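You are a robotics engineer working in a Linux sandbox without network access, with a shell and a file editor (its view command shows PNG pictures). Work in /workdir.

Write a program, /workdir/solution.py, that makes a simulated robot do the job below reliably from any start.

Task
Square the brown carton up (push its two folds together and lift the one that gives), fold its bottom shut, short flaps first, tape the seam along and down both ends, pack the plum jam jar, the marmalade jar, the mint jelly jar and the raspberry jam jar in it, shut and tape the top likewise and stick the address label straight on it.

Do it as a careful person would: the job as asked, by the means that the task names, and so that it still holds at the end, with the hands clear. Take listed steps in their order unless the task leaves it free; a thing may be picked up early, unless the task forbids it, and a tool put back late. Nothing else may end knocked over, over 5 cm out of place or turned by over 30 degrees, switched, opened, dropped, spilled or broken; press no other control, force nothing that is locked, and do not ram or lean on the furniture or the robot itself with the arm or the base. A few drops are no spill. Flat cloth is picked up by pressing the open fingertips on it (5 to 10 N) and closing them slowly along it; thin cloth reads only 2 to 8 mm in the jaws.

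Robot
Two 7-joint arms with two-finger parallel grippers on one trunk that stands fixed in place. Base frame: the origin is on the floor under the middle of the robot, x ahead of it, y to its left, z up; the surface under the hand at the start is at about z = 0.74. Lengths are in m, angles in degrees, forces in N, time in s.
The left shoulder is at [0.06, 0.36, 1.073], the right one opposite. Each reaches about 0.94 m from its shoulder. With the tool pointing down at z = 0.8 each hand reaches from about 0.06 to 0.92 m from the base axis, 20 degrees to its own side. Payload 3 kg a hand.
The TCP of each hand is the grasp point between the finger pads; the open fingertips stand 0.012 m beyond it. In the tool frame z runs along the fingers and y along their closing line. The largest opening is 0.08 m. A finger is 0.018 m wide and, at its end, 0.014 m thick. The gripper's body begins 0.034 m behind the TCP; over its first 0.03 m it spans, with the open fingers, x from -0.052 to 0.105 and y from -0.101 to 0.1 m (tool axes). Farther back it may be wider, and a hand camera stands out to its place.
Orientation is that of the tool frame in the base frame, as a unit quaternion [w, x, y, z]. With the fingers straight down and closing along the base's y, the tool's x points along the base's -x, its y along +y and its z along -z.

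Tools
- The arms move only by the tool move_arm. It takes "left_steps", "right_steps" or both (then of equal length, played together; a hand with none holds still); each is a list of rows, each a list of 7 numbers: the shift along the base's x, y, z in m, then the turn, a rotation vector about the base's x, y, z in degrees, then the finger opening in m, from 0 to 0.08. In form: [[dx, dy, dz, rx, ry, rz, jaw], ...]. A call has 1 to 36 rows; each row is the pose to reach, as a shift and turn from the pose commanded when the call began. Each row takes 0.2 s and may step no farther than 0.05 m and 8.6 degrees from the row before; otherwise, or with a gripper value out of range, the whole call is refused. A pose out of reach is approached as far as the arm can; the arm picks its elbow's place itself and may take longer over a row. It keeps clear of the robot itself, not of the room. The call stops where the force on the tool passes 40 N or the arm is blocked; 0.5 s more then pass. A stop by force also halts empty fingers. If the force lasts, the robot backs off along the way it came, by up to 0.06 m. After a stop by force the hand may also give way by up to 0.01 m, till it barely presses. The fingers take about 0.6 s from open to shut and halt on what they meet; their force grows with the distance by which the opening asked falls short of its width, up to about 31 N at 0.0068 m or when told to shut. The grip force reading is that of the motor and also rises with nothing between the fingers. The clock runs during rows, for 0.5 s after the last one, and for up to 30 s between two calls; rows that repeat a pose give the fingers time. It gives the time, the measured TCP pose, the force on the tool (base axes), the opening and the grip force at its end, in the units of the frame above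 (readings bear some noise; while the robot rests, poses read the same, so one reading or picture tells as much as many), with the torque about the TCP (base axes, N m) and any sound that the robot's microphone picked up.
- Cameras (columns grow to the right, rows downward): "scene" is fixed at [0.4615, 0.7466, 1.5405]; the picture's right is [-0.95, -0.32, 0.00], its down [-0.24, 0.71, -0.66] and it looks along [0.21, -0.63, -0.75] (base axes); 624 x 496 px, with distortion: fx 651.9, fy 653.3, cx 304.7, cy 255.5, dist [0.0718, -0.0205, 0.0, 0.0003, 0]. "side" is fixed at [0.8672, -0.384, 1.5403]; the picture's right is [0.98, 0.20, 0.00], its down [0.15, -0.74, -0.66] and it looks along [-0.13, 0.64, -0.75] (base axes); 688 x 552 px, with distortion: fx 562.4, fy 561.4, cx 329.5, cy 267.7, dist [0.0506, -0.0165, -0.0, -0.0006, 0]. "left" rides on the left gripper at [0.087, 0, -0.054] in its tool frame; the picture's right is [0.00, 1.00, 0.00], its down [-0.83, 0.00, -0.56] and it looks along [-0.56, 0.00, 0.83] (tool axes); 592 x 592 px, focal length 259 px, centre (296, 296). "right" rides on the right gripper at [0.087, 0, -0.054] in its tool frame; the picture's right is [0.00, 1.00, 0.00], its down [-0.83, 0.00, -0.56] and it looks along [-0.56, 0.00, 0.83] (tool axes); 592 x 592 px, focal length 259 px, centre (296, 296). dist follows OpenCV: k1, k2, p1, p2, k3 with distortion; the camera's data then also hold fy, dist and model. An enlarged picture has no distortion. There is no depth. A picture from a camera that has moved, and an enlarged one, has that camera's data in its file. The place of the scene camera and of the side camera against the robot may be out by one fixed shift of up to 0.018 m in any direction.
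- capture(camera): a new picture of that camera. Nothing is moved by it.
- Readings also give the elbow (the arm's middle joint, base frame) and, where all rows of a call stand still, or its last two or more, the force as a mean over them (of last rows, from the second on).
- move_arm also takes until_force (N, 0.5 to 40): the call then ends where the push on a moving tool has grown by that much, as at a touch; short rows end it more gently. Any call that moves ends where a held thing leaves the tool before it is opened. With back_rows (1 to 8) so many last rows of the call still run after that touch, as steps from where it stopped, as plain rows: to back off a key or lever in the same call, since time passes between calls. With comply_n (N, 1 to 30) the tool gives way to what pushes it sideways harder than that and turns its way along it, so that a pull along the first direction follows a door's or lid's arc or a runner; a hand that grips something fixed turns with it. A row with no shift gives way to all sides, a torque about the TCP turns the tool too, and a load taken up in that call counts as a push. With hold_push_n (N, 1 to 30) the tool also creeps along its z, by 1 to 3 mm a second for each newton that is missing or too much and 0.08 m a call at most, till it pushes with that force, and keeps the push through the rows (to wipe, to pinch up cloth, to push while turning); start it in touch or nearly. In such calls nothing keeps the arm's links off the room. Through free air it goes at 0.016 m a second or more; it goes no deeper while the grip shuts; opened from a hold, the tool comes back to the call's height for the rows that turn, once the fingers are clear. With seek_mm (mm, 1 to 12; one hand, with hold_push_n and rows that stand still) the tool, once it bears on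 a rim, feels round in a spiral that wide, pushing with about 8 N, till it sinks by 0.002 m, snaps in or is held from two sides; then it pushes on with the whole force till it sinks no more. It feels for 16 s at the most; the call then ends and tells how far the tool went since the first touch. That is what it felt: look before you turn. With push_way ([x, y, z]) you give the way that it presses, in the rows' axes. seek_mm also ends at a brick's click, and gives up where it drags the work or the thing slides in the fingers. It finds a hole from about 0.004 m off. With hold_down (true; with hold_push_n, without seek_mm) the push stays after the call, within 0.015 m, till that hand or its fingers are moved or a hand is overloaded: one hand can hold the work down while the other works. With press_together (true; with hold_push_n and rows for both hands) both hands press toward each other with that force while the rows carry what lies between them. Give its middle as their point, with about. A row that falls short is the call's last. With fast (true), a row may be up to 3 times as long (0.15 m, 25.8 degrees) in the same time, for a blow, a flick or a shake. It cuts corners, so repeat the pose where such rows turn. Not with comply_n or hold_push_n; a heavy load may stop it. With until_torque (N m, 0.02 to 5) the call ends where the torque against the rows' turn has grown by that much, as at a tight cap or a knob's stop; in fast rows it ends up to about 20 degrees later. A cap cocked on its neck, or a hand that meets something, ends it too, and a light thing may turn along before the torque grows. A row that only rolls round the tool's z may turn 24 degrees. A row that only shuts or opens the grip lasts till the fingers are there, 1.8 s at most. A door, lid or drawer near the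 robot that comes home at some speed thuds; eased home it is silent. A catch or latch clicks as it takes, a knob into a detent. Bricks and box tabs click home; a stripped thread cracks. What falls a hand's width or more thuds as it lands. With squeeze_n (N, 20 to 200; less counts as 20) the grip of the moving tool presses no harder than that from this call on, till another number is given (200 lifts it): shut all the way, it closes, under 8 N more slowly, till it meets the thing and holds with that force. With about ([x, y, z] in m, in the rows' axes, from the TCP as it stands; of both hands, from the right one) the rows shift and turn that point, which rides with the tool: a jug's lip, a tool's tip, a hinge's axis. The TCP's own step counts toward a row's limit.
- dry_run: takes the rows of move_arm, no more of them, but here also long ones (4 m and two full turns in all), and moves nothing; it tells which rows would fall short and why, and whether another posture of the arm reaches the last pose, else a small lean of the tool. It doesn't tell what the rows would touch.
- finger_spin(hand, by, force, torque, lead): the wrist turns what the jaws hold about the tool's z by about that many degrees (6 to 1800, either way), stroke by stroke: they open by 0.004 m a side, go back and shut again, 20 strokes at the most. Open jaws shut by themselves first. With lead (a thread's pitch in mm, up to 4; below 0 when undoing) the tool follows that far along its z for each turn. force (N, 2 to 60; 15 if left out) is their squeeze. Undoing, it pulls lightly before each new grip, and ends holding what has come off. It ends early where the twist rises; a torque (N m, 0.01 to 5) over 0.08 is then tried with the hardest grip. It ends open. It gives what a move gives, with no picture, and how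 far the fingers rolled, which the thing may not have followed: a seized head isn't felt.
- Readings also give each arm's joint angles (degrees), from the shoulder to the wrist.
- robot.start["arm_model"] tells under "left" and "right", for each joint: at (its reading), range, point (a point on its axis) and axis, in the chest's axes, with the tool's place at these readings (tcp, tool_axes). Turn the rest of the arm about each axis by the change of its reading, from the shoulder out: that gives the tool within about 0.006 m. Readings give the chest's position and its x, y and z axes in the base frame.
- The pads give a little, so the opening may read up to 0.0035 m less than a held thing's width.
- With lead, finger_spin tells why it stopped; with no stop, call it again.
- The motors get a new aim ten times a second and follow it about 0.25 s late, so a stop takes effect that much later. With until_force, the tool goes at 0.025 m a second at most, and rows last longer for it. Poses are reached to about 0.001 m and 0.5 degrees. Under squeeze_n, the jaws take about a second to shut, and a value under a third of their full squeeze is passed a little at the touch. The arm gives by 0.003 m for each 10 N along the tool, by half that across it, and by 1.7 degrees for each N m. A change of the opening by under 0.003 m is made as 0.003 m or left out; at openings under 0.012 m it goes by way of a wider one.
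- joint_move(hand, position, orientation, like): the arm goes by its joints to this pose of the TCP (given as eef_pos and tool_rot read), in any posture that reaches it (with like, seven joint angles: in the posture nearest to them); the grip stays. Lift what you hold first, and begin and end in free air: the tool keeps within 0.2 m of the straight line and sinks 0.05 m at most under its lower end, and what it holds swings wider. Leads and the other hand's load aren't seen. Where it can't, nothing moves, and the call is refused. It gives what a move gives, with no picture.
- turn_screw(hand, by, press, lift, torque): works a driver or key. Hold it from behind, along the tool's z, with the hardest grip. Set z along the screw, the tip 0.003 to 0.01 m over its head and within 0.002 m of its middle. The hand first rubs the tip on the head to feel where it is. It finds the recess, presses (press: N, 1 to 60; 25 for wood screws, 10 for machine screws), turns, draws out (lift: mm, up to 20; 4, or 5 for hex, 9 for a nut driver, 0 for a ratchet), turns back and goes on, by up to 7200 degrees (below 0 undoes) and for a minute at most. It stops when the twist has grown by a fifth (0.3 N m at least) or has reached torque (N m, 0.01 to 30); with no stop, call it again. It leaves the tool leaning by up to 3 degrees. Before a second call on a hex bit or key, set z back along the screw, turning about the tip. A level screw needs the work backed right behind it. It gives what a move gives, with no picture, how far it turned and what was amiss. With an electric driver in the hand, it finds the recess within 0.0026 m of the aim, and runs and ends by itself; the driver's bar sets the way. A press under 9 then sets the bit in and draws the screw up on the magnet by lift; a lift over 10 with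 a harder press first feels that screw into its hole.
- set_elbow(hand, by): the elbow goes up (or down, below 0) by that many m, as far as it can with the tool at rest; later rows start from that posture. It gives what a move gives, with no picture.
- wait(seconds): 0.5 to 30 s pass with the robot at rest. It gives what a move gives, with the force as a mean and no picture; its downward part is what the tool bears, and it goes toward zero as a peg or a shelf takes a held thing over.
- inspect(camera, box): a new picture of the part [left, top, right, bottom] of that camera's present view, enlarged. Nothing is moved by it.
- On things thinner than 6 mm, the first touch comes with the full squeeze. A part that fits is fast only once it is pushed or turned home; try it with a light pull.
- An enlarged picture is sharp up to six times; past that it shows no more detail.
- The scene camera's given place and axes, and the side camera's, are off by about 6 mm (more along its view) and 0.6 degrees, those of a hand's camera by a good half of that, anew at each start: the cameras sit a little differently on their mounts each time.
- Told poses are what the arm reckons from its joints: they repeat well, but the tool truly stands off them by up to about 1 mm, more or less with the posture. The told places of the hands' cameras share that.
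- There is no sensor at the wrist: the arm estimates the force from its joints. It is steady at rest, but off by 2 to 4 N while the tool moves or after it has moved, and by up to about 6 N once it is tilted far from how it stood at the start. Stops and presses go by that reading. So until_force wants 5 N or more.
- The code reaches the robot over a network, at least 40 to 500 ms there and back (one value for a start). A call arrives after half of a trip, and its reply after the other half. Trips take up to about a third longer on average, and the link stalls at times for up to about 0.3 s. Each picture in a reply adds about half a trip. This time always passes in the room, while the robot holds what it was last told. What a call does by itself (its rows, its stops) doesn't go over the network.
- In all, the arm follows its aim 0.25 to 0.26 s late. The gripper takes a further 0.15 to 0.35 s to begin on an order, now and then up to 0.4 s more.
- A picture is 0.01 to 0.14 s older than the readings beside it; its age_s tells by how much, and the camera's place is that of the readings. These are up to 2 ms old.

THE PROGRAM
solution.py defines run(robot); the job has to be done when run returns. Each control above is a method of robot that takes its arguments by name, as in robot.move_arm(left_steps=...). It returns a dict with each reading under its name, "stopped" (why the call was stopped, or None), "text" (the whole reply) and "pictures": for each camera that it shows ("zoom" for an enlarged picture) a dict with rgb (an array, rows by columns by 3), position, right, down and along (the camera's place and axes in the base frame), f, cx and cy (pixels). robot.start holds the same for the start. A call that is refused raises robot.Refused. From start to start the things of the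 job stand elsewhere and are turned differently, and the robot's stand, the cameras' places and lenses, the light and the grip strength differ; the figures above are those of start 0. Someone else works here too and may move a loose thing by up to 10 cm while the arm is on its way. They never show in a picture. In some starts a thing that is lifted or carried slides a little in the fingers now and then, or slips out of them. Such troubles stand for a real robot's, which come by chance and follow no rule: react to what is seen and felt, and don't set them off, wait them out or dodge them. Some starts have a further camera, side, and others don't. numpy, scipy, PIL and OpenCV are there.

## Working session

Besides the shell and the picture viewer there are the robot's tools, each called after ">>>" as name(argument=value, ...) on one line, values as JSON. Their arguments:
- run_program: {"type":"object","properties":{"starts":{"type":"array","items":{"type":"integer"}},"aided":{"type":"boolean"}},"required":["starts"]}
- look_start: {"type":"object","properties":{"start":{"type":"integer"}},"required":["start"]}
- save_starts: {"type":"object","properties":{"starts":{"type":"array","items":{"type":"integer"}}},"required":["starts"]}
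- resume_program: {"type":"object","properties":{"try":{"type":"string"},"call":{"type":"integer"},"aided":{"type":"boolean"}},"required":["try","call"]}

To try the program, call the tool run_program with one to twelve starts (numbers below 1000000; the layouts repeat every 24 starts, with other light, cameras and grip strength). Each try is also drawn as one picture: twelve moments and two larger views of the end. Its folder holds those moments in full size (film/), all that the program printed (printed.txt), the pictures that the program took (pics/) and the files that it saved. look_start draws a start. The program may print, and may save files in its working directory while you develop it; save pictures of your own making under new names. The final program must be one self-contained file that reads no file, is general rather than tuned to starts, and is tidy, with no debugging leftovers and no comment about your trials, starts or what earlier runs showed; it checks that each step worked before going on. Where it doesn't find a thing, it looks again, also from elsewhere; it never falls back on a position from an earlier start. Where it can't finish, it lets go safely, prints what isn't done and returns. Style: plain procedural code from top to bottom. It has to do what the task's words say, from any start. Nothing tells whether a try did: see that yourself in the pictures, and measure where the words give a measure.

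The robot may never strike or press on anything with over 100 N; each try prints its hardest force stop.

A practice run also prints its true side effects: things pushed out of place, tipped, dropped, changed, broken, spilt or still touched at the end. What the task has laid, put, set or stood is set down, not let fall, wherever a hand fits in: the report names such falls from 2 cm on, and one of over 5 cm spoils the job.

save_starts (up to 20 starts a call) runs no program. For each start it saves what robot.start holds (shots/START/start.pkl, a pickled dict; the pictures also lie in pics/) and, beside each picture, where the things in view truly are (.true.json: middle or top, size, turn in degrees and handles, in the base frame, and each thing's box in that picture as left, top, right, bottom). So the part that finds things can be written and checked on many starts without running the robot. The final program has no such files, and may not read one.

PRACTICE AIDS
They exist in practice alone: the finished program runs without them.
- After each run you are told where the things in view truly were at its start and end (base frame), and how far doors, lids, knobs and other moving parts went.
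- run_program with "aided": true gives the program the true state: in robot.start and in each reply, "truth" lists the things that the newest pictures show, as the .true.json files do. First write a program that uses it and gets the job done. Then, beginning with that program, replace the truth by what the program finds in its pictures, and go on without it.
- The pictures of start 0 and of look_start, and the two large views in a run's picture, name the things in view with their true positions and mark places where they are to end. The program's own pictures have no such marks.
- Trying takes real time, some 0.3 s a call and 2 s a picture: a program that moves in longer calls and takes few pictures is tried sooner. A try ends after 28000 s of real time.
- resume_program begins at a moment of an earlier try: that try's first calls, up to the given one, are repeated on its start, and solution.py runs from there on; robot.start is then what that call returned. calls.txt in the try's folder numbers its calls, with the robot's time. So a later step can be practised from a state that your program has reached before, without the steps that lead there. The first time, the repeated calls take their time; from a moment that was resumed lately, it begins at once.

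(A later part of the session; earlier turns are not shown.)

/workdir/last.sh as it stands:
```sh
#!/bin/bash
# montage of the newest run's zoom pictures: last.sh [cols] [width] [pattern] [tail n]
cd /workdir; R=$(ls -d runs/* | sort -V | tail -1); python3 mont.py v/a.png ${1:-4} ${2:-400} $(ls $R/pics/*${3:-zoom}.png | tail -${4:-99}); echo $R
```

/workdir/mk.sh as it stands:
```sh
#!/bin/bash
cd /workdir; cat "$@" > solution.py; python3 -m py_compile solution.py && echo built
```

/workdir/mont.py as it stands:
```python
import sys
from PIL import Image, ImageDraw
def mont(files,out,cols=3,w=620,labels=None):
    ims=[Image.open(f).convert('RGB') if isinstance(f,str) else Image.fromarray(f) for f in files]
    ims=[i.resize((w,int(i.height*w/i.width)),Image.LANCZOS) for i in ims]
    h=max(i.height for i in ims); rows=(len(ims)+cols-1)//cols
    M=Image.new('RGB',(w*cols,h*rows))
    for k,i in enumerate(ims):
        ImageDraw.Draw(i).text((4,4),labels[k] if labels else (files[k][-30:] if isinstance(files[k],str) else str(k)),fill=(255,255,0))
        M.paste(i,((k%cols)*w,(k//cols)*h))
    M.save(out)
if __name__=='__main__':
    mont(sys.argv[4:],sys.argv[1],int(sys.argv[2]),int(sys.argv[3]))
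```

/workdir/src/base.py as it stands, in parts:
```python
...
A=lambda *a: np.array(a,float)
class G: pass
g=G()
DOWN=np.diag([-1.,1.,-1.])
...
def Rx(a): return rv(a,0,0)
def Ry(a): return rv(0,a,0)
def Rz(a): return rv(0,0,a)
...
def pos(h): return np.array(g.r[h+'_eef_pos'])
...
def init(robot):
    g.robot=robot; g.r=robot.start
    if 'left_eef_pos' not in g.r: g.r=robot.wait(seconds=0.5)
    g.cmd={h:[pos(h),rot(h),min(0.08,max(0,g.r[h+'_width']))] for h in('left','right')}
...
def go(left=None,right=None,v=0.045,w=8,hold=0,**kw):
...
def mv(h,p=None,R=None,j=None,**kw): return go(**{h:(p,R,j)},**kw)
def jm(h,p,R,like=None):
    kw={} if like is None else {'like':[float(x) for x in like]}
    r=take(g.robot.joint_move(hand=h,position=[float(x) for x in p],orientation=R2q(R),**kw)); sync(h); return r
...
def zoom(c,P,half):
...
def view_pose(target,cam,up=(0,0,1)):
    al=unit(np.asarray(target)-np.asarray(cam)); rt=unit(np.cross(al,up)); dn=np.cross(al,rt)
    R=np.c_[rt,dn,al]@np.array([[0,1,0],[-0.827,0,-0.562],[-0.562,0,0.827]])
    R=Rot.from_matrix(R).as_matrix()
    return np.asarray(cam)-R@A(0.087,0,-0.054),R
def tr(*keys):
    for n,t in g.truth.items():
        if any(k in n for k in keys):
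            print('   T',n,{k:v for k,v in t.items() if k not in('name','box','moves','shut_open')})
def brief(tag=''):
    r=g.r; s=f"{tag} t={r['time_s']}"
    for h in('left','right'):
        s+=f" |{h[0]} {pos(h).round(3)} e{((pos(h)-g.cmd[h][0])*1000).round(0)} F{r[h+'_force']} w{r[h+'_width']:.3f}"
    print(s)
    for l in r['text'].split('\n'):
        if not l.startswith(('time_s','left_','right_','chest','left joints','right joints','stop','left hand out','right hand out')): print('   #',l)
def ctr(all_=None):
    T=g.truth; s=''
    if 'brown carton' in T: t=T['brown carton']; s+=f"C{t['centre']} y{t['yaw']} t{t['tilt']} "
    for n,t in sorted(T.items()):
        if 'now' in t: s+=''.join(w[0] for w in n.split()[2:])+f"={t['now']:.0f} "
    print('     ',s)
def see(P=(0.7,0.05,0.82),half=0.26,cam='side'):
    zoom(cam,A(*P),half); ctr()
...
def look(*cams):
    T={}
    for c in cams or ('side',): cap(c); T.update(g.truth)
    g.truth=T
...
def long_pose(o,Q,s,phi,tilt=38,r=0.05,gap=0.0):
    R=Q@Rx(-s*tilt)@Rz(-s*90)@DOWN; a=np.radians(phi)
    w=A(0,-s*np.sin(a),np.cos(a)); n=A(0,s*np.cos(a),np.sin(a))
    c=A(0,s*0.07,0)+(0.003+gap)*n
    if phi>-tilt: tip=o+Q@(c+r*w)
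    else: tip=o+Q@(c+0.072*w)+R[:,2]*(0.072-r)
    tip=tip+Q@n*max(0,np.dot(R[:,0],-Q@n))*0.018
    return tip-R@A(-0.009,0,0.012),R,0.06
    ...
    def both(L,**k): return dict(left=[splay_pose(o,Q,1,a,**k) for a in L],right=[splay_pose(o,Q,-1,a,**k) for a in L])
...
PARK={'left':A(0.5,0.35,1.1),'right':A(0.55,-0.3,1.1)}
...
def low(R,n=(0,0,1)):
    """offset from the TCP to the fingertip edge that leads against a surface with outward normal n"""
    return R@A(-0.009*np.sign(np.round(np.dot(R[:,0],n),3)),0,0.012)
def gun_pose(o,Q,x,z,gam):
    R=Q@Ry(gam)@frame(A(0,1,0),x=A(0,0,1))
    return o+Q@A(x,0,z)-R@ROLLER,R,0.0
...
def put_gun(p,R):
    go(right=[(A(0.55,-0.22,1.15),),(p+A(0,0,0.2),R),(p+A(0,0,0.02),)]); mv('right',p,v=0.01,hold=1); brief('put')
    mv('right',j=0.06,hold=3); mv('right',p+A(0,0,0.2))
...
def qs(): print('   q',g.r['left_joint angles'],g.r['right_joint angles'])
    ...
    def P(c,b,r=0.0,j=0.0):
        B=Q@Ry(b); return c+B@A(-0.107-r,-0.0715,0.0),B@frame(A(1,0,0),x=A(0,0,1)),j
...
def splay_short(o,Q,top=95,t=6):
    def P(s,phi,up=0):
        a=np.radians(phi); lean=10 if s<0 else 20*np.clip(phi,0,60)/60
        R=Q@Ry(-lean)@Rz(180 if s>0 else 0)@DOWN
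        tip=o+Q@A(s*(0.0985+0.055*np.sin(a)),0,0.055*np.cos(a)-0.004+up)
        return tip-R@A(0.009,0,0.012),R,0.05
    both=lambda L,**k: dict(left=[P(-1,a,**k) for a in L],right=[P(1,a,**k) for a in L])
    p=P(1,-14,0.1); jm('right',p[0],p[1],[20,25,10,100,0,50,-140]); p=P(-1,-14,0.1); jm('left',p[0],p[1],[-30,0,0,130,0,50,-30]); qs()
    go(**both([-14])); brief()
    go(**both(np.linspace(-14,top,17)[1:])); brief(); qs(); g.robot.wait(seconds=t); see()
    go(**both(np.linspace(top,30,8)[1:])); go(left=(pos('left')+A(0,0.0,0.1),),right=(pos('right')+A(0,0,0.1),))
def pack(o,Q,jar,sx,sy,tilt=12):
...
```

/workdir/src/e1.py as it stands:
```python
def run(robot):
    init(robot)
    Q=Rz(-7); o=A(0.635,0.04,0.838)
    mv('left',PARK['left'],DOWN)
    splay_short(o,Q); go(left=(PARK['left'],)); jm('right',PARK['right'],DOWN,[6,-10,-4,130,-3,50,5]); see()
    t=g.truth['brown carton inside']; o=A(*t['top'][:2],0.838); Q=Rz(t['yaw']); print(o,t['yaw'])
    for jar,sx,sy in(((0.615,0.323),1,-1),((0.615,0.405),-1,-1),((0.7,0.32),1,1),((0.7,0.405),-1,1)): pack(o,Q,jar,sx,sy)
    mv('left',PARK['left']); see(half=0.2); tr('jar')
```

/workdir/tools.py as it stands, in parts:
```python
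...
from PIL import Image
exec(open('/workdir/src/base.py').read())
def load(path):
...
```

>>> resume_program(try="runs/037_start17", call=191, aided=true)

```text
start 17: the program crashed; ended at 327 s after 3 calls; force stops 0; side effects: none; picture: runs/038_start17/film.png
truly, at the start (base frame, m): brown carton middle [0.74, 0.12, 0.742], turned -90.0 degrees; plum jam jar middle [0.615, 0.32, 0.773], turned -100.0 degrees; brown carton inside top [0.698, 0.12, 0.813], turned -90.0 degrees; marmalade jar middle [0.615, 0.405, 0.773], turned -88.0 degrees; mint jelly jar middle [0.7, 0.32, 0.773], turned -76.0 degrees; raspberry jam jar middle [0.7, 0.405, 0.773], turned -64.0 degrees; address label middle [0.808, 0.37, 0.815], turned -90.0 degrees; brown carton back bottom flap middle [0.656, -0.02, 0.751], turned to 0.0 degrees (shut 90.0, open 0.0); brown carton right bottom flap middle [0.66, -0.05, 0.744], turned to -0.0 degrees (shut 90.0, open 0.0); brown carton back wall middle [0.74, -0.02, 0.751], turned to 178.0 degrees (shut 90.0, open 0.0); brown carton front bottom flap middle [0.656, 0.12, 0.742], turned to 0.0 degrees (shut 90.0, open 0.0); brown carton back top flap middle [0.824, -0.02, 0.751], turned to 0.0 degrees (shut 90.0, open 0.0); brown carton left bottom flap middle [0.66, 0.15, 0.748], turned to 0.0 degrees (shut 90.0, open 0.0); brown carton left wall middle [0.74, 0.15, 0.748], turned to 2.0 degrees (shut 90.0, open 0.0); brown carton front top flap middle [0.824, 0.12, 0.742], turned to 0.0 degrees (shut 90.0, open 0.0); brown carton left top flap middle [0.82, 0.15, 0.748], turned to 0.0 degrees (shut 90.0, open 0.0)
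truly, at the end (base frame, m): brown carton middle [0.644, 0.112, 0.79], turned -7.0 degrees; plum jam jar middle [0.615, 0.323, 0.773], turned -99.0 degrees; brown carton inside top [0.635, 0.04, 0.748], turned -7.0 degrees; marmalade jar middle [0.615, 0.405, 0.773], turned -88.0 degrees; mint jelly jar middle [0.7, 0.32, 0.773], turned -76.0 degrees; raspberry jam jar middle [0.7, 0.405, 0.773], turned -64.0 degrees; address label middle [0.808, 0.37, 0.815], turned -90.0 degrees; brown carton right top flap middle [0.739, 0.028, 0.87], turned to -0.0 degrees (shut 90.0, open 0.0); brown carton back top flap middle [0.629, -0.059, 0.86], turned to -51.2 degrees (shut 90.0, open 0.0); brown carton front top flap middle [0.648, 0.14, 0.86], turned to -52.0 degrees (shut 90.0, open 0.0); brown carton right wall middle [0.739, 0.028, 0.79], turned to 87.6 degrees (shut 90.0, open 0.0); brown carton left top flap middle [0.537, 0.052, 0.87], turned to 0.4 degrees (shut 90.0, open 0.0); brown carton back wall middle [0.632, -0.032, 0.79], turned to 92.4 degrees (shut 90.0, open 0.0); brown carton right bottom flap middle [0.704, 0.031, 0.746], turned to 89.9 degrees (shut 90.0, open 0.0); brown carton back bottom flap middle [0.637, 0.004, 0.742], turned to 90.3 degrees (shut 90.0, open 0.0); brown carton front bottom flap middle [0.64, 0.076, 0.742], turned to 90.3 degrees (shut 90.0, open 0.0)
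truly, parts that move: brown carton back bottom flap turns from 90 (shut) to 0 (open) degrees: 0 at the start, 0 to 90.3 on the way, 90.3 at the end; brown carton right bottom flap turns from 90 (shut) to 0 (open) degrees: -0 at the start, -0 to 90 on the way, 89.9 at the end; brown carton back wall turns from 90 (shut) to 0 (open) degrees: 178 at the start, 92.4 to 178 on the way, 92.4 at the end; brown carton front bottom flap turns from 90 (shut) to 0 (open) degrees: 0 at the start, 0 to 90.3 on the way, 90.3 at the end; brown carton back top flap turns from 90 (shut) to 0 (open) degrees: 0 at the start, -88.8 to 0 on the way, -51.2 at the end; brown carton left bottom flap turns from 90 (shut) to 0 (open) degrees: 0 at the start, 0 to 0 on the way, 0 at the end; brown carton left wall turns from 90 (shut) to 0 (open) degrees: 2 at the start, 2 to 87.6 on the way, 87.6 at the end; brown carton front top flap turns from 90 (shut) to 0 (open) degrees: 0 at the start, -90.1 to 1.5 on the way, -52 at the end
Traceback (most recent call last):
  File "solution.py", line 255, in run
    splay_short(o,Q); go(left=(PARK['left'],)); jm('right',PARK['right'],DOWN,[6,-10,-4,130,-3,50,5]); see()
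    ~~~~~~~~~~~^^^^^
  File "solution.py", line 239, in splay_short
    p=P(1,-14,0.1); jm('right',p[0],p[1],[20,25,10,100,0,50,-140]); p=P(-1,-14,0.1); jm('left',p[0],p[1],[-30,0,0,130,0,50,-30]); qs()
                                                                                     ~~^^^^^^^^^^^^^^^^^^^^^^^^^^^^^^^^^^^^^^^^^
  File "solution.py", line 75, in jm
    r=take(g.robot.joint_move(hand=h,position=[float(x) for x in p],orientation=R2q(R),**kw)); sync(h); return r
           ~~~~~~~~~~~~~~~~~~^^^^^^^^^^^^^^^^^^^^^^^^^^^^^^^^^^^^^^^^^^^^^^^^^^^^^^^^^^^^^^^
Refused: it found no way there; nothing moved
```

```bash
cd /workdir && ./last.sh 4 400 zoom 7
```

```text
runs/038_start17
```

View /workdir/v/a.png

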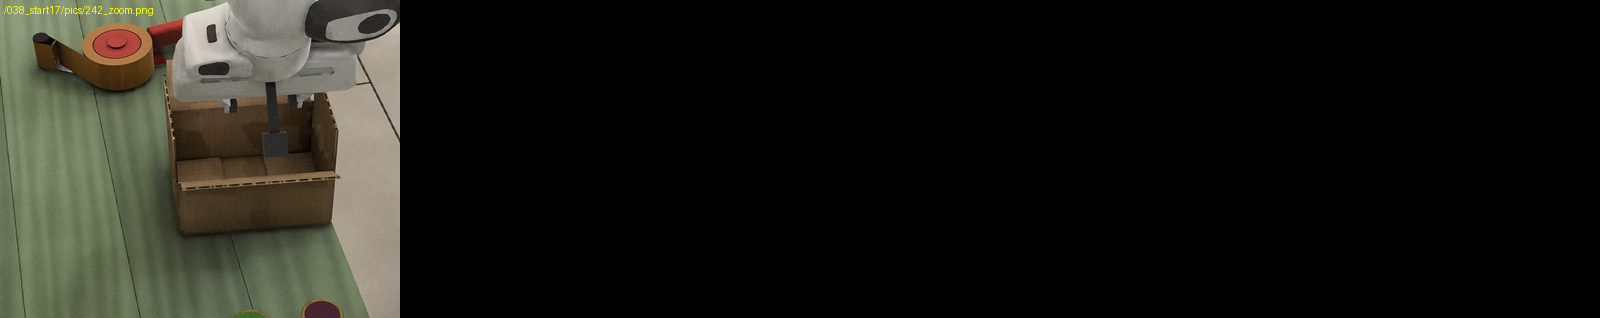

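```bash
cd /workdir && python3 - <<'E'
s=open('src/base.py').read()
s=s.replace("""        a=np.radians(phi); lean=10 if s<0 else 20*np.clip(phi,0,60)/60
""","""        lean=35 if s<0 else 20*np.clip(phi,0,60)/60
        if s<0 and phi<lean: phi=lean-np.degrees(np.arcsin(min(1,0.072*np.sin(np.radians(lean-phi))/0.055)))
        a=np.radians(phi)
""")
s=s.replace("p=P(1,-14,0.1); jm('right',p[0],p[1],[20,25,10,100,0,50,-140]); p=P(-1,-14,0.1); jm('left',p[0],p[1],[-30,0,0,130,0,50,-30]); qs()\n    go(**both([-14])); brief()","p=P(1,-9,0.1); jm('right',p[0],p[1],[20,25,10,100,0,50,-140]); p=P(-1,-9,0.1); go(left=[(p[0]+A(-0.05,0.1,0),p[1]),p]); qs()\n    go(**both([-9])); brief()").replace("np.linspace(-14,top,17)","np.linspace(-9,top,17)")
s=s.replace("go(**both(np.linspace(top,30,8)[1:])); go(left=(pos('left')+A(0,0.0,0.1),)","go(**both(np.linspace(top,35,8)[1:])); go(left=(pos('left')+A(0,0.0,0.1),)")
open('src/base.py','w').write(s)
E
./mk.sh src/base.py src/e1.py
```

```text
built
```

>>> resume_program(try="runs/037_start17", call=191, aided=true)

```text
start 17: the program ran to its end; ended at 410 s after 47 calls; force stops 0; side effects: none; picture: runs/039_start17/film.png
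truly, at the start (base frame, m): brown carton middle [0.74, 0.12, 0.742], turned -90.0 degrees; plum jam jar middle [0.615, 0.32, 0.773], turned -100.0 degrees; brown carton inside top [0.698, 0.12, 0.813], turned -90.0 degrees; marmalade jar middle [0.615, 0.405, 0.773], turned -88.0 degrees; mint jelly jar middle [0.7, 0.32, 0.773], turned -76.0 degrees; raspberry jam jar middle [0.7, 0.405, 0.773], turned -64.0 degrees; address label middle [0.808, 0.37, 0.815], turned -90.0 degrees; brown carton back bottom flap middle [0.656, -0.02, 0.751], turned to 0.0 degrees (shut 90.0, open 0.0); brown carton right bottom flap middle [0.66, -0.05, 0.744], turned to -0.0 degrees (shut 90.0, open 0.0); brown carton back wall middle [0.74, -0.02, 0.751], turned to 178.0 degrees (shut 90.0, open 0.0); brown carton front bottom flap middle [0.656, 0.12, 0.742], turned to 0.0 degrees (shut 90.0, open 0.0); brown carton back top flap middle [0.824, -0.02, 0.751], turned to 0.0 degrees (shut 90.0, open 0.0); brown carton left bottom flap middle [0.66, 0.15, 0.748], turned to 0.0 degrees (shut 90.0, open 0.0); brown carton left wall middle [0.74, 0.15, 0.748], turned to 2.0 degrees (shut 90.0, open 0.0); brown carton front top flap middle [0.824, 0.12, 0.742], turned to 0.0 degrees (shut 90.0, open 0.0); brown carton left top flap middle [0.82, 0.15, 0.748], turned to 0.0 degrees (shut 90.0, open 0.0)
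truly, at the end (base frame, m): brown carton middle [0.651, 0.108, 0.79], turned -10.0 degrees; plum jam jar middle [0.682, -0.002, 0.781], turned -99.0 degrees; brown carton inside top [0.639, 0.037, 0.748], turned -10.0 degrees; marmalade jar middle [0.585, 0.017, 0.781], turned -90.0 degrees; mint jelly jar middle [0.689, 0.059, 0.781], turned -73.0 degrees; raspberry jam jar middle [0.597, 0.077, 0.781], turned -64.0 degrees; address label middle [0.808, 0.37, 0.815], turned -90.0 degrees; brown carton back top flap middle [0.628, -0.062, 0.86], turned to -51.1 degrees (shut 90.0, open 0.0); brown carton front top flap middle [0.656, 0.135, 0.86], turned to -51.9 degrees (shut 90.0, open 0.0); brown carton left top flap middle [0.512, 0.057, 0.854], turned to -55.9 degrees (shut 90.0, open 0.0); red tape gun middle [0.739, -0.288, 0.769], turned 10.0 degrees; brown carton back wall middle [0.632, -0.035, 0.79], turned to 92.4 degrees (shut 90.0, open 0.0); brown carton left wall middle [0.541, 0.053, 0.79], turned to 87.6 degrees (shut 90.0, open 0.0)
truly, parts that move: brown carton back bottom flap turns from 90 (shut) to 0 (open) degrees: 0 at the start, 0 to 90.3 on the way, 90.2 at the end; brown carton right bottom flap turns from 90 (shut) to 0 (open) degrees: -0 at the start, -0 to 89.9 on the way, 89.9 at the end; brown carton back wall turns from 90 (shut) to 0 (open) degrees: 178 at the start, 92.4 to 178 on the way, 92.4 at the end; brown carton front bottom flap turns from 90 (shut) to 0 (open) degrees: 0 at the start, 0 to 90.3 on the way, 90.2 at the end; brown carton back top flap turns from 90 (shut) to 0 (open) degrees: 0 at the start, -51.2 to 0 on the way, -51.1 at the end; brown carton left bottom flap turns from 90 (shut) to 0 (open) degrees: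 0 at the start, 0 to 89.9 on the way, 89.9 at the end; brown carton left wall turns from 90 (shut) to 0 (open) degrees: 2 at the start, 2 to 87.6 on the way, 87.6 at the end; brown carton front top flap turns from 90 (shut) to 0 (open) degrees: 0 at the start, -52 to 0 on the way, -51.9 at the end
.7, 5.5] w0.050
   q [-86.0, -33.6, 125.6, 148.4, -11.2, -17.1, 55.4] [33.5, 57.7, -6.0, 68.3, -11.2, 38.7, -134.1]
      C[0.652, 0.108, 0.79] y-10.0 t90 bbf=90 bw=92 ftf=-52 lbf=90 ltf=-96 lw=88 rbf=90 rtf=-108 rw=88 
      C[0.651, 0.108, 0.79] y-10.0 t90 btf=-51 bw=92 ftf=-52 ltf=-56 lw=88 
[0.639 0.037 0.838] -10.0
held t=358.6 |l [0.615 0.323 0.984] e[ 0.  0. -1.] F[0.4, 0.1, -2.7] w0.050 |r [ 0.551 -0.3    1.1  ] e[-0.  0. -0.] F[-0.8, 1.7, 0.3] w0.050
down t=362.9 |l [0.665 0.002 0.817] e[0. 1. 0.] F[-1.2, -0.7, -1.3] w0.050 |r [ 0.55 -0.3   1.1 ] e[-0.  0. -0.] F[-1.5, 0.9, 1.1] w0.050
      C[0.651, 0.108, 0.79] y-10.0 t90 bbf=90 btf=-51 bw=92 fbf=90 lbf=90 lw=88 rbf=90 rtf=-63 rw=88 
held t=372.0 |l [0.615 0.406 0.985] e[ 0.  1. -0.] F[-0.1, 1.4, -1.7] w0.049 |r [ 0.551 -0.3    1.1  ] e[ 0.  1. -0.] F[-0.7, -0.8, -1.5] w0.050
down t=376.3 |l [0.602 0.012 0.816] e[-0.  0. -0.] F[0.2, 0.5, -2.2] w0.049 |r [ 0.55 -0.3   1.1 ] e[-0.  0.  0.] F[-1.4, -0.2, -0.3] w0.050
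      C[0.651, 0.108, 0.79] y-10.0 t90 bbf=90 btf=-51 bw=92 fbf=90 ftf=-52 lbf=90 ltf=-56 lw=88 rbf=90 
held t=388.0 |l [0.7   0.32  0.985] e[ 0.  0. -0.] F[0.8, 0.9, -2.1] w0.049 |r [ 0.551 -0.3    1.1  ] e[0. 1. 0.] F[-0.2, -0.4, -1.1] w0.050
down t=391.8 |l [0.676 0.062 0.82 ] e[ 0. -0.  3.] F[-0.1, -0.6, 5.0] w0.049 |r [ 0.55 -0.3   1.1 ] e[-0.  0.  0.] F[1.2, 1.2, -0.6] w0.050
      C[0.651, 0.108, 0.79] y-10.0 t90 bbf=90 bw=92 fbf=90 ftf=-52 lbf=90 lw=88 rbf=90 rtf=-63 rw=88 
held t=400.4 |l [0.7   0.405 0.985] e[ 0.  0. -0.] F[0.8, 0.1, -3.1] w0.050 |r [ 0.551 -0.3    1.1  ] e[ 0.  0. -0.] F[-0.5, 0.5, -0.6] w0.050
down t=404.6 |l [0.613 0.074 0.817] e[-0.  1.  1.] F[0.8, 0.3, -0.9] w0.050 |r [ 0.55 -0.3   1.1 ] e[-0.  0. -0.] F[-0.6, -0.2, -0.2] w0.050
      C[0.651, 0.108, 0.79] y-10.0 t90 bbf=90 bw=92 fbf=90 ftf=-52 lbf=90 ltf=-56 lw=88 rbf=90 rw=88 
      C[0.651, 0.108, 0.79] y-10.0 t90 btf=-51 bw=92 ftf=-52 ltf=-56 lw=88 
   T plum jam jar {'centre': [0.682, -0.002, 0.781], 'size': [0.052, 0.052, 0.067], 'yaw': -99.0, 'tilt': 0, 'foot_top_z': [0.747, 0.814]}
   T marmalade jar {'centre': [0.585, 0.017, 0.781], 'size': [0.052, 0.052, 0.067], 'yaw': -90.0, 'tilt': 0, 'foot_top_z': [0.747, 0.814]}
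   T mint jelly jar {'centre': [0.689, 0.059, 0.781], 'size': [0.052, 0.052, 0.067], 'yaw': -73.0, 'tilt': 0, 'foot_top_z': [0.747, 0.814]}
   T raspberry jam jar {'centre': [0.597, 0.077, 0.781], 'size': [0.052, 0.052, 0.067], 'yaw': -64.0, 'tilt': 0, 'foot_top_z': [0.747, 0.814]}
```

```bash
cd /workdir && ./last.sh 4 400 zoom 7
```

```text
runs/039_start17
```

View /workdir/v/a.png

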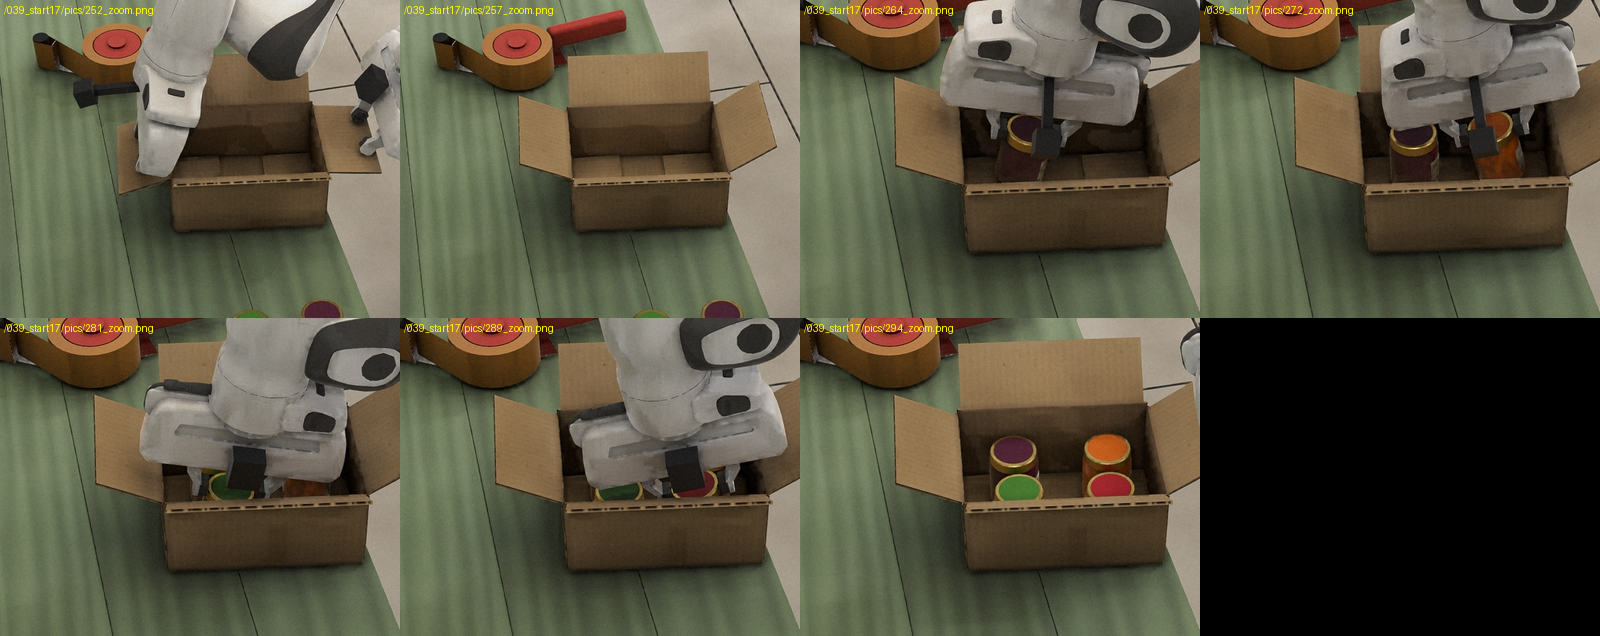

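```bash
cd /workdir && head -5 runs/039_start17/printed.txt | cut -c1-250; tail -1 runs/039_start17/calls.txt
```

```text
   q [-82.6, -12.3, 112.7, 135.8, -25.5, 8.5, 51.0] [29.1, 45.3, 2.8, 61.2, -2.1, 73.4, -141.5]
 t=330.9 |l [0.566 0.049 0.896] e[ 0.  0. -0.] F[-0.2, -0.8, -0.2] w0.050 |r [0.715 0.029 0.9  ] e[-0. -1. -0.] F[0.5, 0.4, 1.2] w0.050
 t=334.7 |l [0.483 0.059 0.845] e[-0. -0.  1.] F[-2.4, -1.0, 3.5] w0.050 |r [0.776 0.022 0.842] e[ 2. -1.  5.] F[1.0, 0.7, 5.5] w0.050
   q [-86.0, -33.6, 125.6, 148.4, -11.2, -17.1, 55.4] [33.5, 57.7, -6.0, 68.3, -11.2, 38.7, -134.1]
      C[0.652, 0.108, 0.79] y-10.0 t90 bbf=90 bw=92 ftf=-52 lbf=90 ltf=-96 lw=88 rbf=90 rtf=-108 rw=88 
238 410.1 s inspect
```

```bash
cd /workdir && cat >> src/base.py <<'E'
def push_short(h,o,Q,s,top=102):
    def P(phi,out=0,up=0):
        lam=np.interp(phi,[-70,-30,60,102],[18 if s>0 else 0,12 if s>0 else 0,12,14]); a=np.radians(phi)
        R=Q@Ry(-s*lam)@Rz(180 if s>0 else 0)@DOWN
        w=A(-s*np.sin(a),0,np.cos(a)); n=A(s*np.cos(a),0,np.sin(a)); c=A(s*(0.1+out),0,up-0.004)+0.003*n
        tip=o+Q@(c+0.057*w) if phi>lam else o+Q@(c+0.072*w)+R[:,2]*0.015
        return tip-R@A(-0.009,0,0.012),R,0.04
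    p=P(-60,0.012,0.1); jm(h,p[0],p[1],[20,25,10,100,0,50,-140] if s>0 else [-30,0,0,140,0,50,-30])
    go(**{h:[P(-60,0.012)]}); brief(); qs()
    go(**{h:[P(f) for f in np.linspace(-60,0,12)]}); brief(); see(half=0.2)
    go(**{h:[P(f) for f in np.linspace(0,top,20)[1:]]}); brief(); g.robot.wait(seconds=8); see(half=0.2)
    go(**{h:[P(f) for f in np.linspace(top,50,8)[1:]]+[P(50,0,0.1)]})
def close_long(o,Q):
    R=Q@Rx(-10)@Rz(-90)@DOWN
    mv('left',o+Q@A(0,0.03,0.1),R,j=0.08,hold=2); mv('left',o+Q@A(0,0.03,0.007),v=0.015,hold=2); brief(); see(half=0.2)
    p=long_pose(o,Q,-1,-55,gap=0.012); jm('right',p[0]+A(0,-0.03,0.12),p[1],[20,10,5,120,30,50,-50]); go(right=p)
    go(right=[long_pose(o,Q,-1,f) for f in range(-50,61,5)],hold=1); brief()
    mv('left',pos('left')+A(0,0.03,0.1)); go(right=[long_pose(o,Q,-1,f) for f in range(65,91,5)]+[long_pose(o,Q,-1,90,gap=-0.006)],hold=1); brief()
    p=long_pose(o,Q,1,-55,gap=0.012); go(left=[(p[0]+A(0,0.03,0.09),p[1],p[2]),p])
    go(left=[long_pose(o,Q,1,f) for f in range(-50,91,5)]+[long_pose(o,Q,1,90,gap=-0.004)],hold=1); g.robot.wait(seconds=8); brief(); look(); ctr()
    go(left=[long_pose(o,Q,1,f) for f in range(85,39,-5)]+[(o+A(-0.05,0.25,0.2),)],right=[long_pose(o,Q,-1,f) for f in range(85,39,-5)]+[(o+A(-0.05,-0.25,0.2),)])
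E
cat > src/e1.py <<'E'
def run(robot):
    init(robot)
    Q=Rz(-10); o=A(0.639,0.037,0.838)+Q@A(0.003,0,0)
    push_short('right',o,Q,1); jm('right',PARK['right'],DOWN,[6,-10,-4,130,-3,50,5])
    push_short('left',o,Q,-1); 
    close_long(o,Q); see(half=0.2); qs()
E
./mk.sh src/base.py src/e1.py
```

```text
built
```

>>> resume_program(try="runs/039_start17", call=238, aided=true)

```text
start 17: the program ran to its end; ended at 502 s after 32 calls; force stops 0; side effects: none; picture: runs/040_start17/film.png
truly, at the start (base frame, m): brown carton middle [0.74, 0.12, 0.742], turned -90.0 degrees; plum jam jar middle [0.615, 0.32, 0.773], turned -100.0 degrees; brown carton inside top [0.698, 0.12, 0.813], turned -90.0 degrees; marmalade jar middle [0.615, 0.405, 0.773], turned -88.0 degrees; mint jelly jar middle [0.7, 0.32, 0.773], turned -76.0 degrees; raspberry jam jar middle [0.7, 0.405, 0.773], turned -64.0 degrees; address label middle [0.808, 0.37, 0.815], turned -90.0 degrees; brown carton back bottom flap middle [0.656, -0.02, 0.751], turned to 0.0 degrees (shut 90.0, open 0.0); brown carton right bottom flap middle [0.66, -0.05, 0.744], turned to -0.0 degrees (shut 90.0, open 0.0); brown carton back wall middle [0.74, -0.02, 0.751], turned to 178.0 degrees (shut 90.0, open 0.0); brown carton front bottom flap middle [0.656, 0.12, 0.742], turned to 0.0 degrees (shut 90.0, open 0.0); brown carton back top flap middle [0.824, -0.02, 0.751], turned to 0.0 degrees (shut 90.0, open 0.0); brown carton left bottom flap middle [0.66, 0.15, 0.748], turned to 0.0 degrees (shut 90.0, open 0.0); brown carton left wall middle [0.74, 0.15, 0.748], turned to 2.0 degrees (shut 90.0, open 0.0); brown carton front top flap middle [0.824, 0.12, 0.742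], turned to 0.0 degrees (shut 90.0, open 0.0); brown carton left top flap middle [0.82, 0.15, 0.748], turned to 0.0 degrees (shut 90.0, open 0.0)
truly, at the end (base frame, m): brown carton middle [0.652, 0.111, 0.79], turned -10.0 degrees; address label middle [0.808, 0.37, 0.815], turned -90.0 degrees; brown carton front top flap middle [0.647, 0.083, 0.86], turned to 51.3 degrees (shut 90.0, open 0.0); brown carton back top flap middle [0.638, -0.004, 0.86], turned to 52.3 degrees (shut 90.0, open 0.0); brown carton back wall middle [0.633, -0.032, 0.79], turned to 92.4 degrees (shut 90.0, open 0.0); brown carton left top flap middle [0.578, 0.052, 0.835], turned to 88.5 degrees (shut 90.0, open 0.0); red tape gun middle [0.739, -0.288, 0.769], turned 10.0 degrees; brown carton right top flap middle [0.708, 0.027, 0.835], turned to 88.6 degrees (shut 90.0, open 0.0); brown carton left wall middle [0.542, 0.057, 0.79], turned to 87.6 degrees (shut 90.0, open 0.0); brown carton front bottom flap middle [0.646, 0.076, 0.742], turned to 90.0 degrees (shut 90.0, open 0.0); brown carton back bottom flap middle [0.639, 0.004, 0.742], turned to 90.0 degrees (shut 90.0, open 0.0); label feeder middle [0.841, 0.37, 0.777], turned -90.0 degrees; brown carton right wall middle [0.743, 0.022, 0.79], turned to 87.6 degrees (shut 90.0, open 0.0); brown carton left bottom flap middle [0.578, 0.052, 0.745], turned to 89.7 degrees (shut 90.0, open 0.0); brown carton right bottom flap middle [0.708, 0.027, 0.745], turned to 89.7 degrees (shut 90.0, open 0.0)
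truly, parts that move: brown carton back bottom flap turns from 90 (shut) to 0 (open) degrees: 0 at the start, 0 to 90.3 on the way, 90 at the end; brown carton right bottom flap turns from 90 (shut) to 0 (open) degrees: -0 at the start, -0 to 89.9 on the way, 89.7 at the end; brown carton back wall turns from 90 (shut) to 0 (open) degrees: 178 at the start, 92.4 to 178 on the way, 92.4 at the end; brown carton front bottom flap turns from 90 (shut) to 0 (open) degrees: 0 at the start, 0 to 90.3 on the way, 90 at the end; brown carton back top flap turns from 90 (shut) to 0 (open) degrees: 0 at the start, -51.2 to 90 on the way, 52.3 at the end; brown carton left bottom flap turns from 90 (shut) to 0 (open) degrees: 0 at the start, 0 to 89.9 on the way, 89.7 at the end; brown carton left wall turns from 90 (shut) to 0 (open) degrees: 2 at the start, 2 to 87.6 on the way, 87.6 at the end; brown carton front top flap turns from 90 (shut) to 0 (open) degrees: 0 at the start, -52 to 89.4 on the way, 51.3 at the end
 t=415.7 |l [0.5  0.35 1.1 ] e[ 0. -1.  0.] F[-0.6, 0.3, 1.7] w0.070 |r [0.824 0.004 0.868] e[-0. -0.  1.] F[0.9, -0.1, 0.2] w0.040
   q [57.9, -20.7, -50.5, 125.8, -15.8, 80.5, 95.2] [29.5, 70.0, -5.6, 40.6, -5.7, 56.6, -139.4]
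 t=418.7 |l [0.5  0.35 1.1 ] e[ 0. -1.  0.] F[-0.6, 0.9, 0.8] w0.070 |r [0.753 0.017 0.905] e[0. 0. 0.] F[2.2, 0.2, 0.7] w0.040
      C[0.65, 0.108, 0.79] y-10.0 t90 bbf=90 btf=-51 bw=92 fbf=90 ftf=-52 lbf=90 rbf=90 rtf=0 rw=88 
 t=423.4 |l [0.5  0.35 1.1 ] e[ 0. -0.  0.] F[-0.3, 0.8, 0.9] w0.070 |r [0.69  0.028 0.841] e[-0.  0.  2.] F[0.4, 0.0, 2.5] w0.040
      C[0.65, 0.108, 0.79] y-10.0 t90 bbf=90 btf=-51 bw=92 fbf=90 ftf=-52 lbf=90 rbf=90 rtf=99 rw=88 
 t=442.6 |l [0.459 0.069 0.865] e[-1.  0.  1.] F[-1.0, 0.3, 1.4] w0.040 |r [ 0.55 -0.3   1.1 ] e[-0.  0. -0.] F[-1.8, 0.2, 0.0] w0.040
   q [28.2, 11.8, 7.6, 138.7, -2.9, 29.6, 28.1] [8.5, -10.5, -1.4, 126.2, -0.4, 64.1, 7.4]
 t=445.6 |l [0.531 0.057 0.904] e[-1.  1.  0.] F[-1.3, 1.7, 0.2] w0.040 |r [ 0.55 -0.3   1.1 ] e[ 0.  0. -0.] F[-1.3, 0.9, 0.9] w0.040
      C[0.65, 0.108, 0.79] y-10.0 t90 bbf=90 btf=-51 bw=92 fbf=90 ftf=-52 lbf=90 ltf=1 lw=88 rtf=55 
 t=450.1 |l [0.593 0.045 0.841] e[-0.  0.  2.] F[-0.3, -0.2, 3.2] w0.040 |r [ 0.55 -0.3   1.1 ] e[ 0.  0. -0.] F[-1.7, -0.8, 1.2] w0.040
      C[0.65, 0.108, 0.79] y-10.0 t90 bbf=90 btf=-51 bw=92 fbf=90 ftf=-52 lbf=90 ltf=100 lw=88 rtf=55 
 t=467.2 |l [0.647 0.066 0.847] e[-0.  0.  2.] F[-1.6, 0.9, 5.0] w0.080 |r [ 0.55 -0.3   1.1 ] e[ 0.  0. -0.] F[0.2, 0.7, 0.2] w0.040
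      C[0.651, 0.108, 0.79] y-10.0 t90 bbf=90 bw=92 fbf=90 ftf=-52 lbf=90 ltf=93 lw=88 rtf=93 rw=88 
 t=477.2 |l [0.647 0.066 0.846] e[-0.  0.  2.] F[-1.2, 1.3, 5.0] w0.080 |r [ 0.634 -0.008  0.873] e[ 0. -2.  1.] F[-4.1, -7.2, 4.8] w0.060
 t=480.6 |l [0.646 0.097 0.947] e[-1.  0.  0.] F[-0.9, 0.5, 0.1] w0.080 |r [0.637 0.001 0.855] e[ 1. -1.  5.] F[-3.3, -5.5, 10.6] w0.060
 t=489.4 |l [0.648 0.072 0.856] e[0. 2. 4.] F[1.0, 4.3, 7.1] w0.060 |r [0.637 0.001 0.855] e[ 1. -1.  5.] F[-1.1, -4.8, 9.8] w0.060
      C[0.652, 0.111, 0.79] y-10.0 t90 bbf=90 btf=90 bw=92 fbf=90 ftf=89 ltf=90 lw=88 rtf=90 rw=88 
      C[0.652, 0.111, 0.79] y-10.0 t90 bbf=90 btf=52 bw=92 fbf=90 ftf=51 ltf=88 lw=88 rtf=89 
   q [-31.8, 5.7, 29.1, 119.9, 37.1, 69.0, -120.3] [-37.0, -0.5, 44.2, 128.8, 49.6, 50.7, -104.9]
```

```bash
cd /workdir && ./last.sh 3 400 zoom 6; head -8 $(ls -d runs/* | sort -V | tail -1)/printed.txt | cut -c1-200
```

```text
runs/040_start17
 t=415.7 |l [0.5  0.35 1.1 ] e[ 0. -1.  0.] F[-0.6, 0.3, 1.7] w0.070 |r [0.824 0.004 0.868] e[-0. -0.  1.] F[0.9, -0.1, 0.2] w0.040
   q [57.9, -20.7, -50.5, 125.8, -15.8, 80.5, 95.2] [29.5, 70.0, -5.6, 40.6, -5.7, 56.6, -139.4]
 t=418.7 |l [0.5  0.35 1.1 ] e[ 0. -1.  0.] F[-0.6, 0.9, 0.8] w0.070 |r [0.753 0.017 0.905] e[0. 0. 0.] F[2.2, 0.2, 0.7] w0.040
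      C[0.65, 0.108, 0.79] y-10.0 t90 bbf=90 btf=-51 bw=92 fbf=90 ftf=-52 lbf=90 rbf=90 rtf=0 rw=88 
 t=423.4 |l [0.5  0.35 1.1 ] e[ 0. -0.  0.] F[-0.3, 0.8, 0.9] w0.070 |r [0.69  0.028 0.841] e[-0.  0.  2.] F[0.4, 0.0, 2.5] w0.040
      C[0.65, 0.108, 0.79] y-10.0 t90 bbf=90 btf=-51 bw=92 fbf=90 ftf=-52 lbf=90 rbf=90 rtf=99 rw=88 
 t=442.6 |l [0.459 0.069 0.865] e[-1.  0.  1.] F[-1.0, 0.3, 1.4] w0.040 |r [ 0.55 -0.3   1.1 ] e[-0.  0. -0.] F[-1.8, 0.2, 0.0] w0.040
   q [28.2, 11.8, 7.6, 138.7, -2.9, 29.6, 28.1] [8.5, -10.5, -1.4, 126.2, -0.4, 64.1, 7.4]
```

View /workdir/v/a.png

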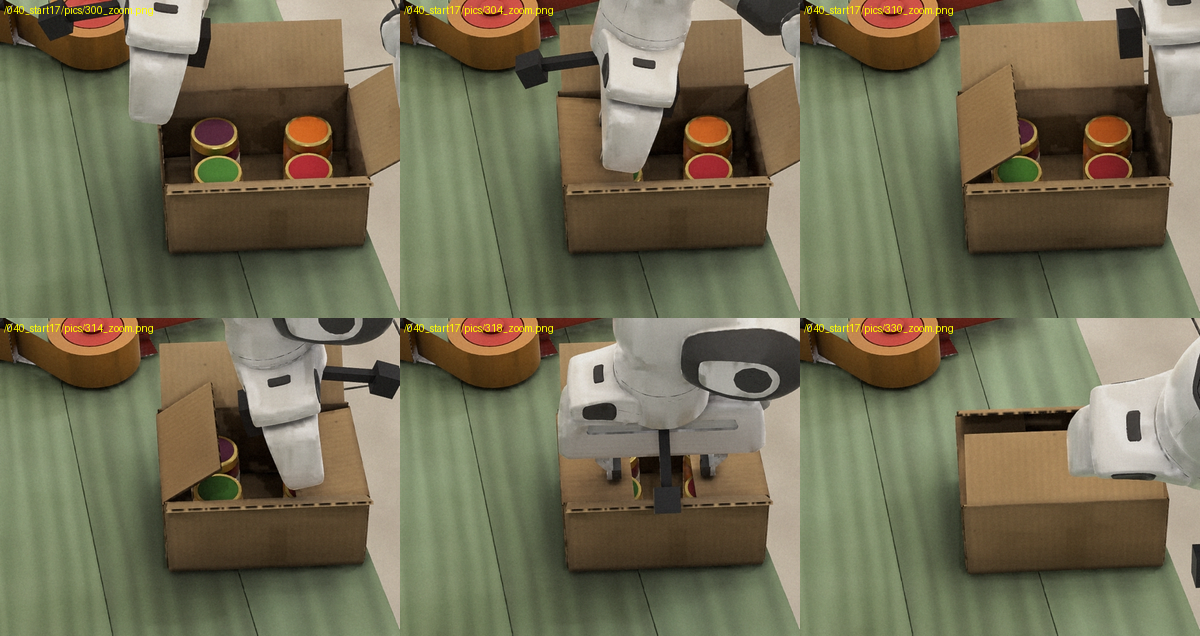

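```bash
cd /workdir && ls runs/025_start17 | head; sed -n 92,99p runs/025_start17/calls.txt; head -c 600 runs/025_start17/printed.txt; tail -1 runs/040_start17/calls.txt
```

```text
calls.txt
film
film.png
pics
printed.txt
solution.py
92 182.1 s wait
93 182.2 s capture
94 186.8 s move_arm
95 186.8 s capture
96 187.0 s capture
97 190.0 s move_arm
98 193.0 s move_arm
99 196.6 s move_arm
      C[0.664, 0.119, 0.859] y175.0 t90 bbf=0 btf=0 bw=96 fbf=1 lbf=-0 lw=84 rbf=-0 rtf=-0 rw=84 
[0.6578 0.0478 0.907 ]
      C[0.663, 0.12, 0.859] y175.0 t90 bbf=-51 bw=95 fbf=-52 ftf=1 lbf=-0 ltf=0 lw=85 rbf=-0 rw=85 
 t=122.8 |l [0.688 0.031 0.895] e[0. 0. 1.] F[1.0, -0.6, 3.3] w0.000 |r [ 0.551 -0.299  1.1  ] e[1. 1. 0.] F[-0.9, 1.1, -1.0] w0.060
      C[0.662, 0.117, 0.859] y173.0 t90 bbf=-51 btf=1 bw=93 fbf=-52 lbf=68 ltf=0 lw=87 rbf=-0 rw=87 
 t=140.4 |l [0.62  0.035 0.894] e[0. 0. 1.] F[1.2, 0.3, 2.6] w0.000 |r [ 0.55  -0.298  1.1  ] e[0. 2. 0.] F[-0.3, 0.6, 0.0] w0.060
      C[0.662,270 501.9 s inspect
```

```bash
cd /workdir && sed -n '/^def run/,$p' runs/025_start17/solution.py
```

```text
def run(robot):
    init(robot); g.cmd['right'][2]=0
    p0,R0=pos('right'),rot('right'); piv=A(0.739,0.051,0.74); C=A(0.65,0.04,0.74); psi=-11
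    end=C+Rz(psi-90)@A(-0.0715,0,0)
    def T(f,s):
        Q=Rz((psi-90-12)*s)@Ry(f)
        return piv+(end-piv)*s+Q@(p0-piv)+A(0,0,0.001),Q@R0
    go(right=[T(f,np.clip((f-10)/70,0,1)) for f in np.arange(3,91,3)],hold=1)
    Q=Rz(psi-90)@Ry(90); go(right=(end+Q@(p0-piv)+A(0,0,0.001),Q@R0),w=3,v=0.01)
    mv('right',j=0.03,hold=3); mv('right',pos('right')+A(0,0,0.06)); o,Q=boxframe(); ctr(); print(o)
    splay(o,Q); close_flaps(); o,Q=boxframe(); ctr(); print(o)
    R=Q@Ry(-35)@DOWN
    def hold(z,j): return o+Q@A(-0.055,0,z)-low(R),R,j
    go(left=hold(0.09,0.05)); go(left=[hold(0.045,0.05),hold(0.02,0.035),hold(-0.005,0.03)],v=0.012,hold=2); brief()
    pick_gun((0.744,-0.286),10)
    p,R,j=gun_pose(o,Q,0.135,0.06,0)
    go(right=[(A(0.6,-0.22,1.15),R),(p,)]); st()
    def S(tag):
        brief(tag); zoom('side',o+A(0.04,0,0),0.17); ctr(); tape_truth()
    go(right=gun_pose(o,Q,0.135,-0.06,0)); S('near'); cap('right')
    go(right=gun_pose(o,Q,0.111,-0.06,0),v=0.008,hold=2); S('touch'); cap('right')
    go(right=gun_pose(o,Q,0.111,-0.03,0),v=0.008,hold=1); S('up1')
    arc=[gun_pose(o,Q,0.1+0.011*np.cos(a),0.0+0.011*np.sin(a),0) for a in np.radians([0,30,60,90])]
    go(right=arc,v=0.008,hold=1); S('corner')
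    go(right=gun_pose(o,Q,0.05,0.011,0),v=0.008,hold=1); S('top1')
    go(right=gun_pose(o,Q,0.0,0.011,0),v=0.008,hold=1); S('top2'); cap('right')
```

```bash
cd /workdir && cat >> src/base.py <<'E'
def tape(o,Q,gunc,gunyaw):
    R=Q@Ry(-35)@DOWN
    def hold(z,j): return o+Q@A(-0.055,0,z)-low(R),R,j
    jm('left',hold(0.13,0)[0]+A(0,0.03,0),R,[20,10,-40,130,60,30,-80]); qs()
    go(left=hold(0.09,0.05)); go(left=[hold(0.045,0.05),hold(0.02,0.035),hold(-0.005,0.03)],v=0.012,hold=2); brief('straddle')
    Gq=Rz(gunyaw); p=A(gunc[0],gunc[1],0.769)+Gq@A(-0.045,-0.0165,0)
    jm('right',p+A(0,0,0.2),Gq@DOWN,[5,30,0,100,0,50,0]); go(right=(p,None,0.06)); mv('right',j=0,hold=3); mv('right',p+A(0,0,0.03),v=0.01); mv('right',p+A(0,0,0.25)); brief('gun')
    P=lambda x,z,gam=0: gun_pose(o,Q,x,z,gam)
    go(right=[(A(0.6,-0.22,1.15),P(0,0)[1]),P(0.135,0.08)]); qs()
    go(right=P(0.135,-0.06),v=0.03)
    go(right=P(0.107,-0.06),v=0.01,hold=3); brief('wall')
    go(right=P(0.107,-0.005),v=0.01); brief('up')
    go(right=[P(0.1+0.007*np.cos(a),0.0085*np.sin(a)) for a in np.radians([0,30,60,90])]+[P(0.07,0.0085),P(0.0,0.0085)],v=0.012); brief('mid')
    mv('left',pos('left')+A(-0.01,0,0.06))
    q=long_pose(o,Q,1,90,r=0.03,gap=0.04); go(left=[(pos('left')+A(0,0.12,0),),q]); go(left=long_pose(o,Q,1,90,r=0.03,gap=-0.005),v=0.01,hold=1); brief('side'); qs()
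    go(right=P(-0.1,0.0085,-55),v=0.015,w=6)
    go(right=[P(-0.1-0.007*np.sin(a),0.0085*np.cos(a),-55) for a in np.radians([30,60,90])]+[P(-0.107,-0.072,-55)],v=0.01); brief('down')
    for gam in(-43,-39,-35):
        r=go(right=P(-0.107,-0.072,gam),w=3,hold=1); brief(gam)
        if 'snap' in r['text']: break
    go(right=[P(-0.15,-0.072,gam),P(-0.16,0.05,-30)],v=0.02); brief('away')
    go(left=[(pos('left')+A(0,0,0.03),),(pos('left')+A(0,0.15,0.2),)])
    put_gun(p,Gq@DOWN)
E
cat > src/e1.py <<'E'
def run(robot):
    init(robot)
    Q=Rz(-10); o=A(0.640,0.040,0.838)+Q@A(0.003,0,0)
    tape(o,Q,(0.739,-0.288),10); see(half=0.15); zoom('scene',o,0.15); tr('gun')
    L=A(0.79,0.37,0.815)
    p,R=view_pose(L,L+A(-0.14,0,0.14)); jm('left',p,R,[0,20,0,110,0,50,0]); qs(); zoom('left',L,0.09); tr('label')
    zoom('scene',L,0.08); zoom('side',L,0.08)
E
./mk.sh src/base.py src/e1.py
```

```text
built
```

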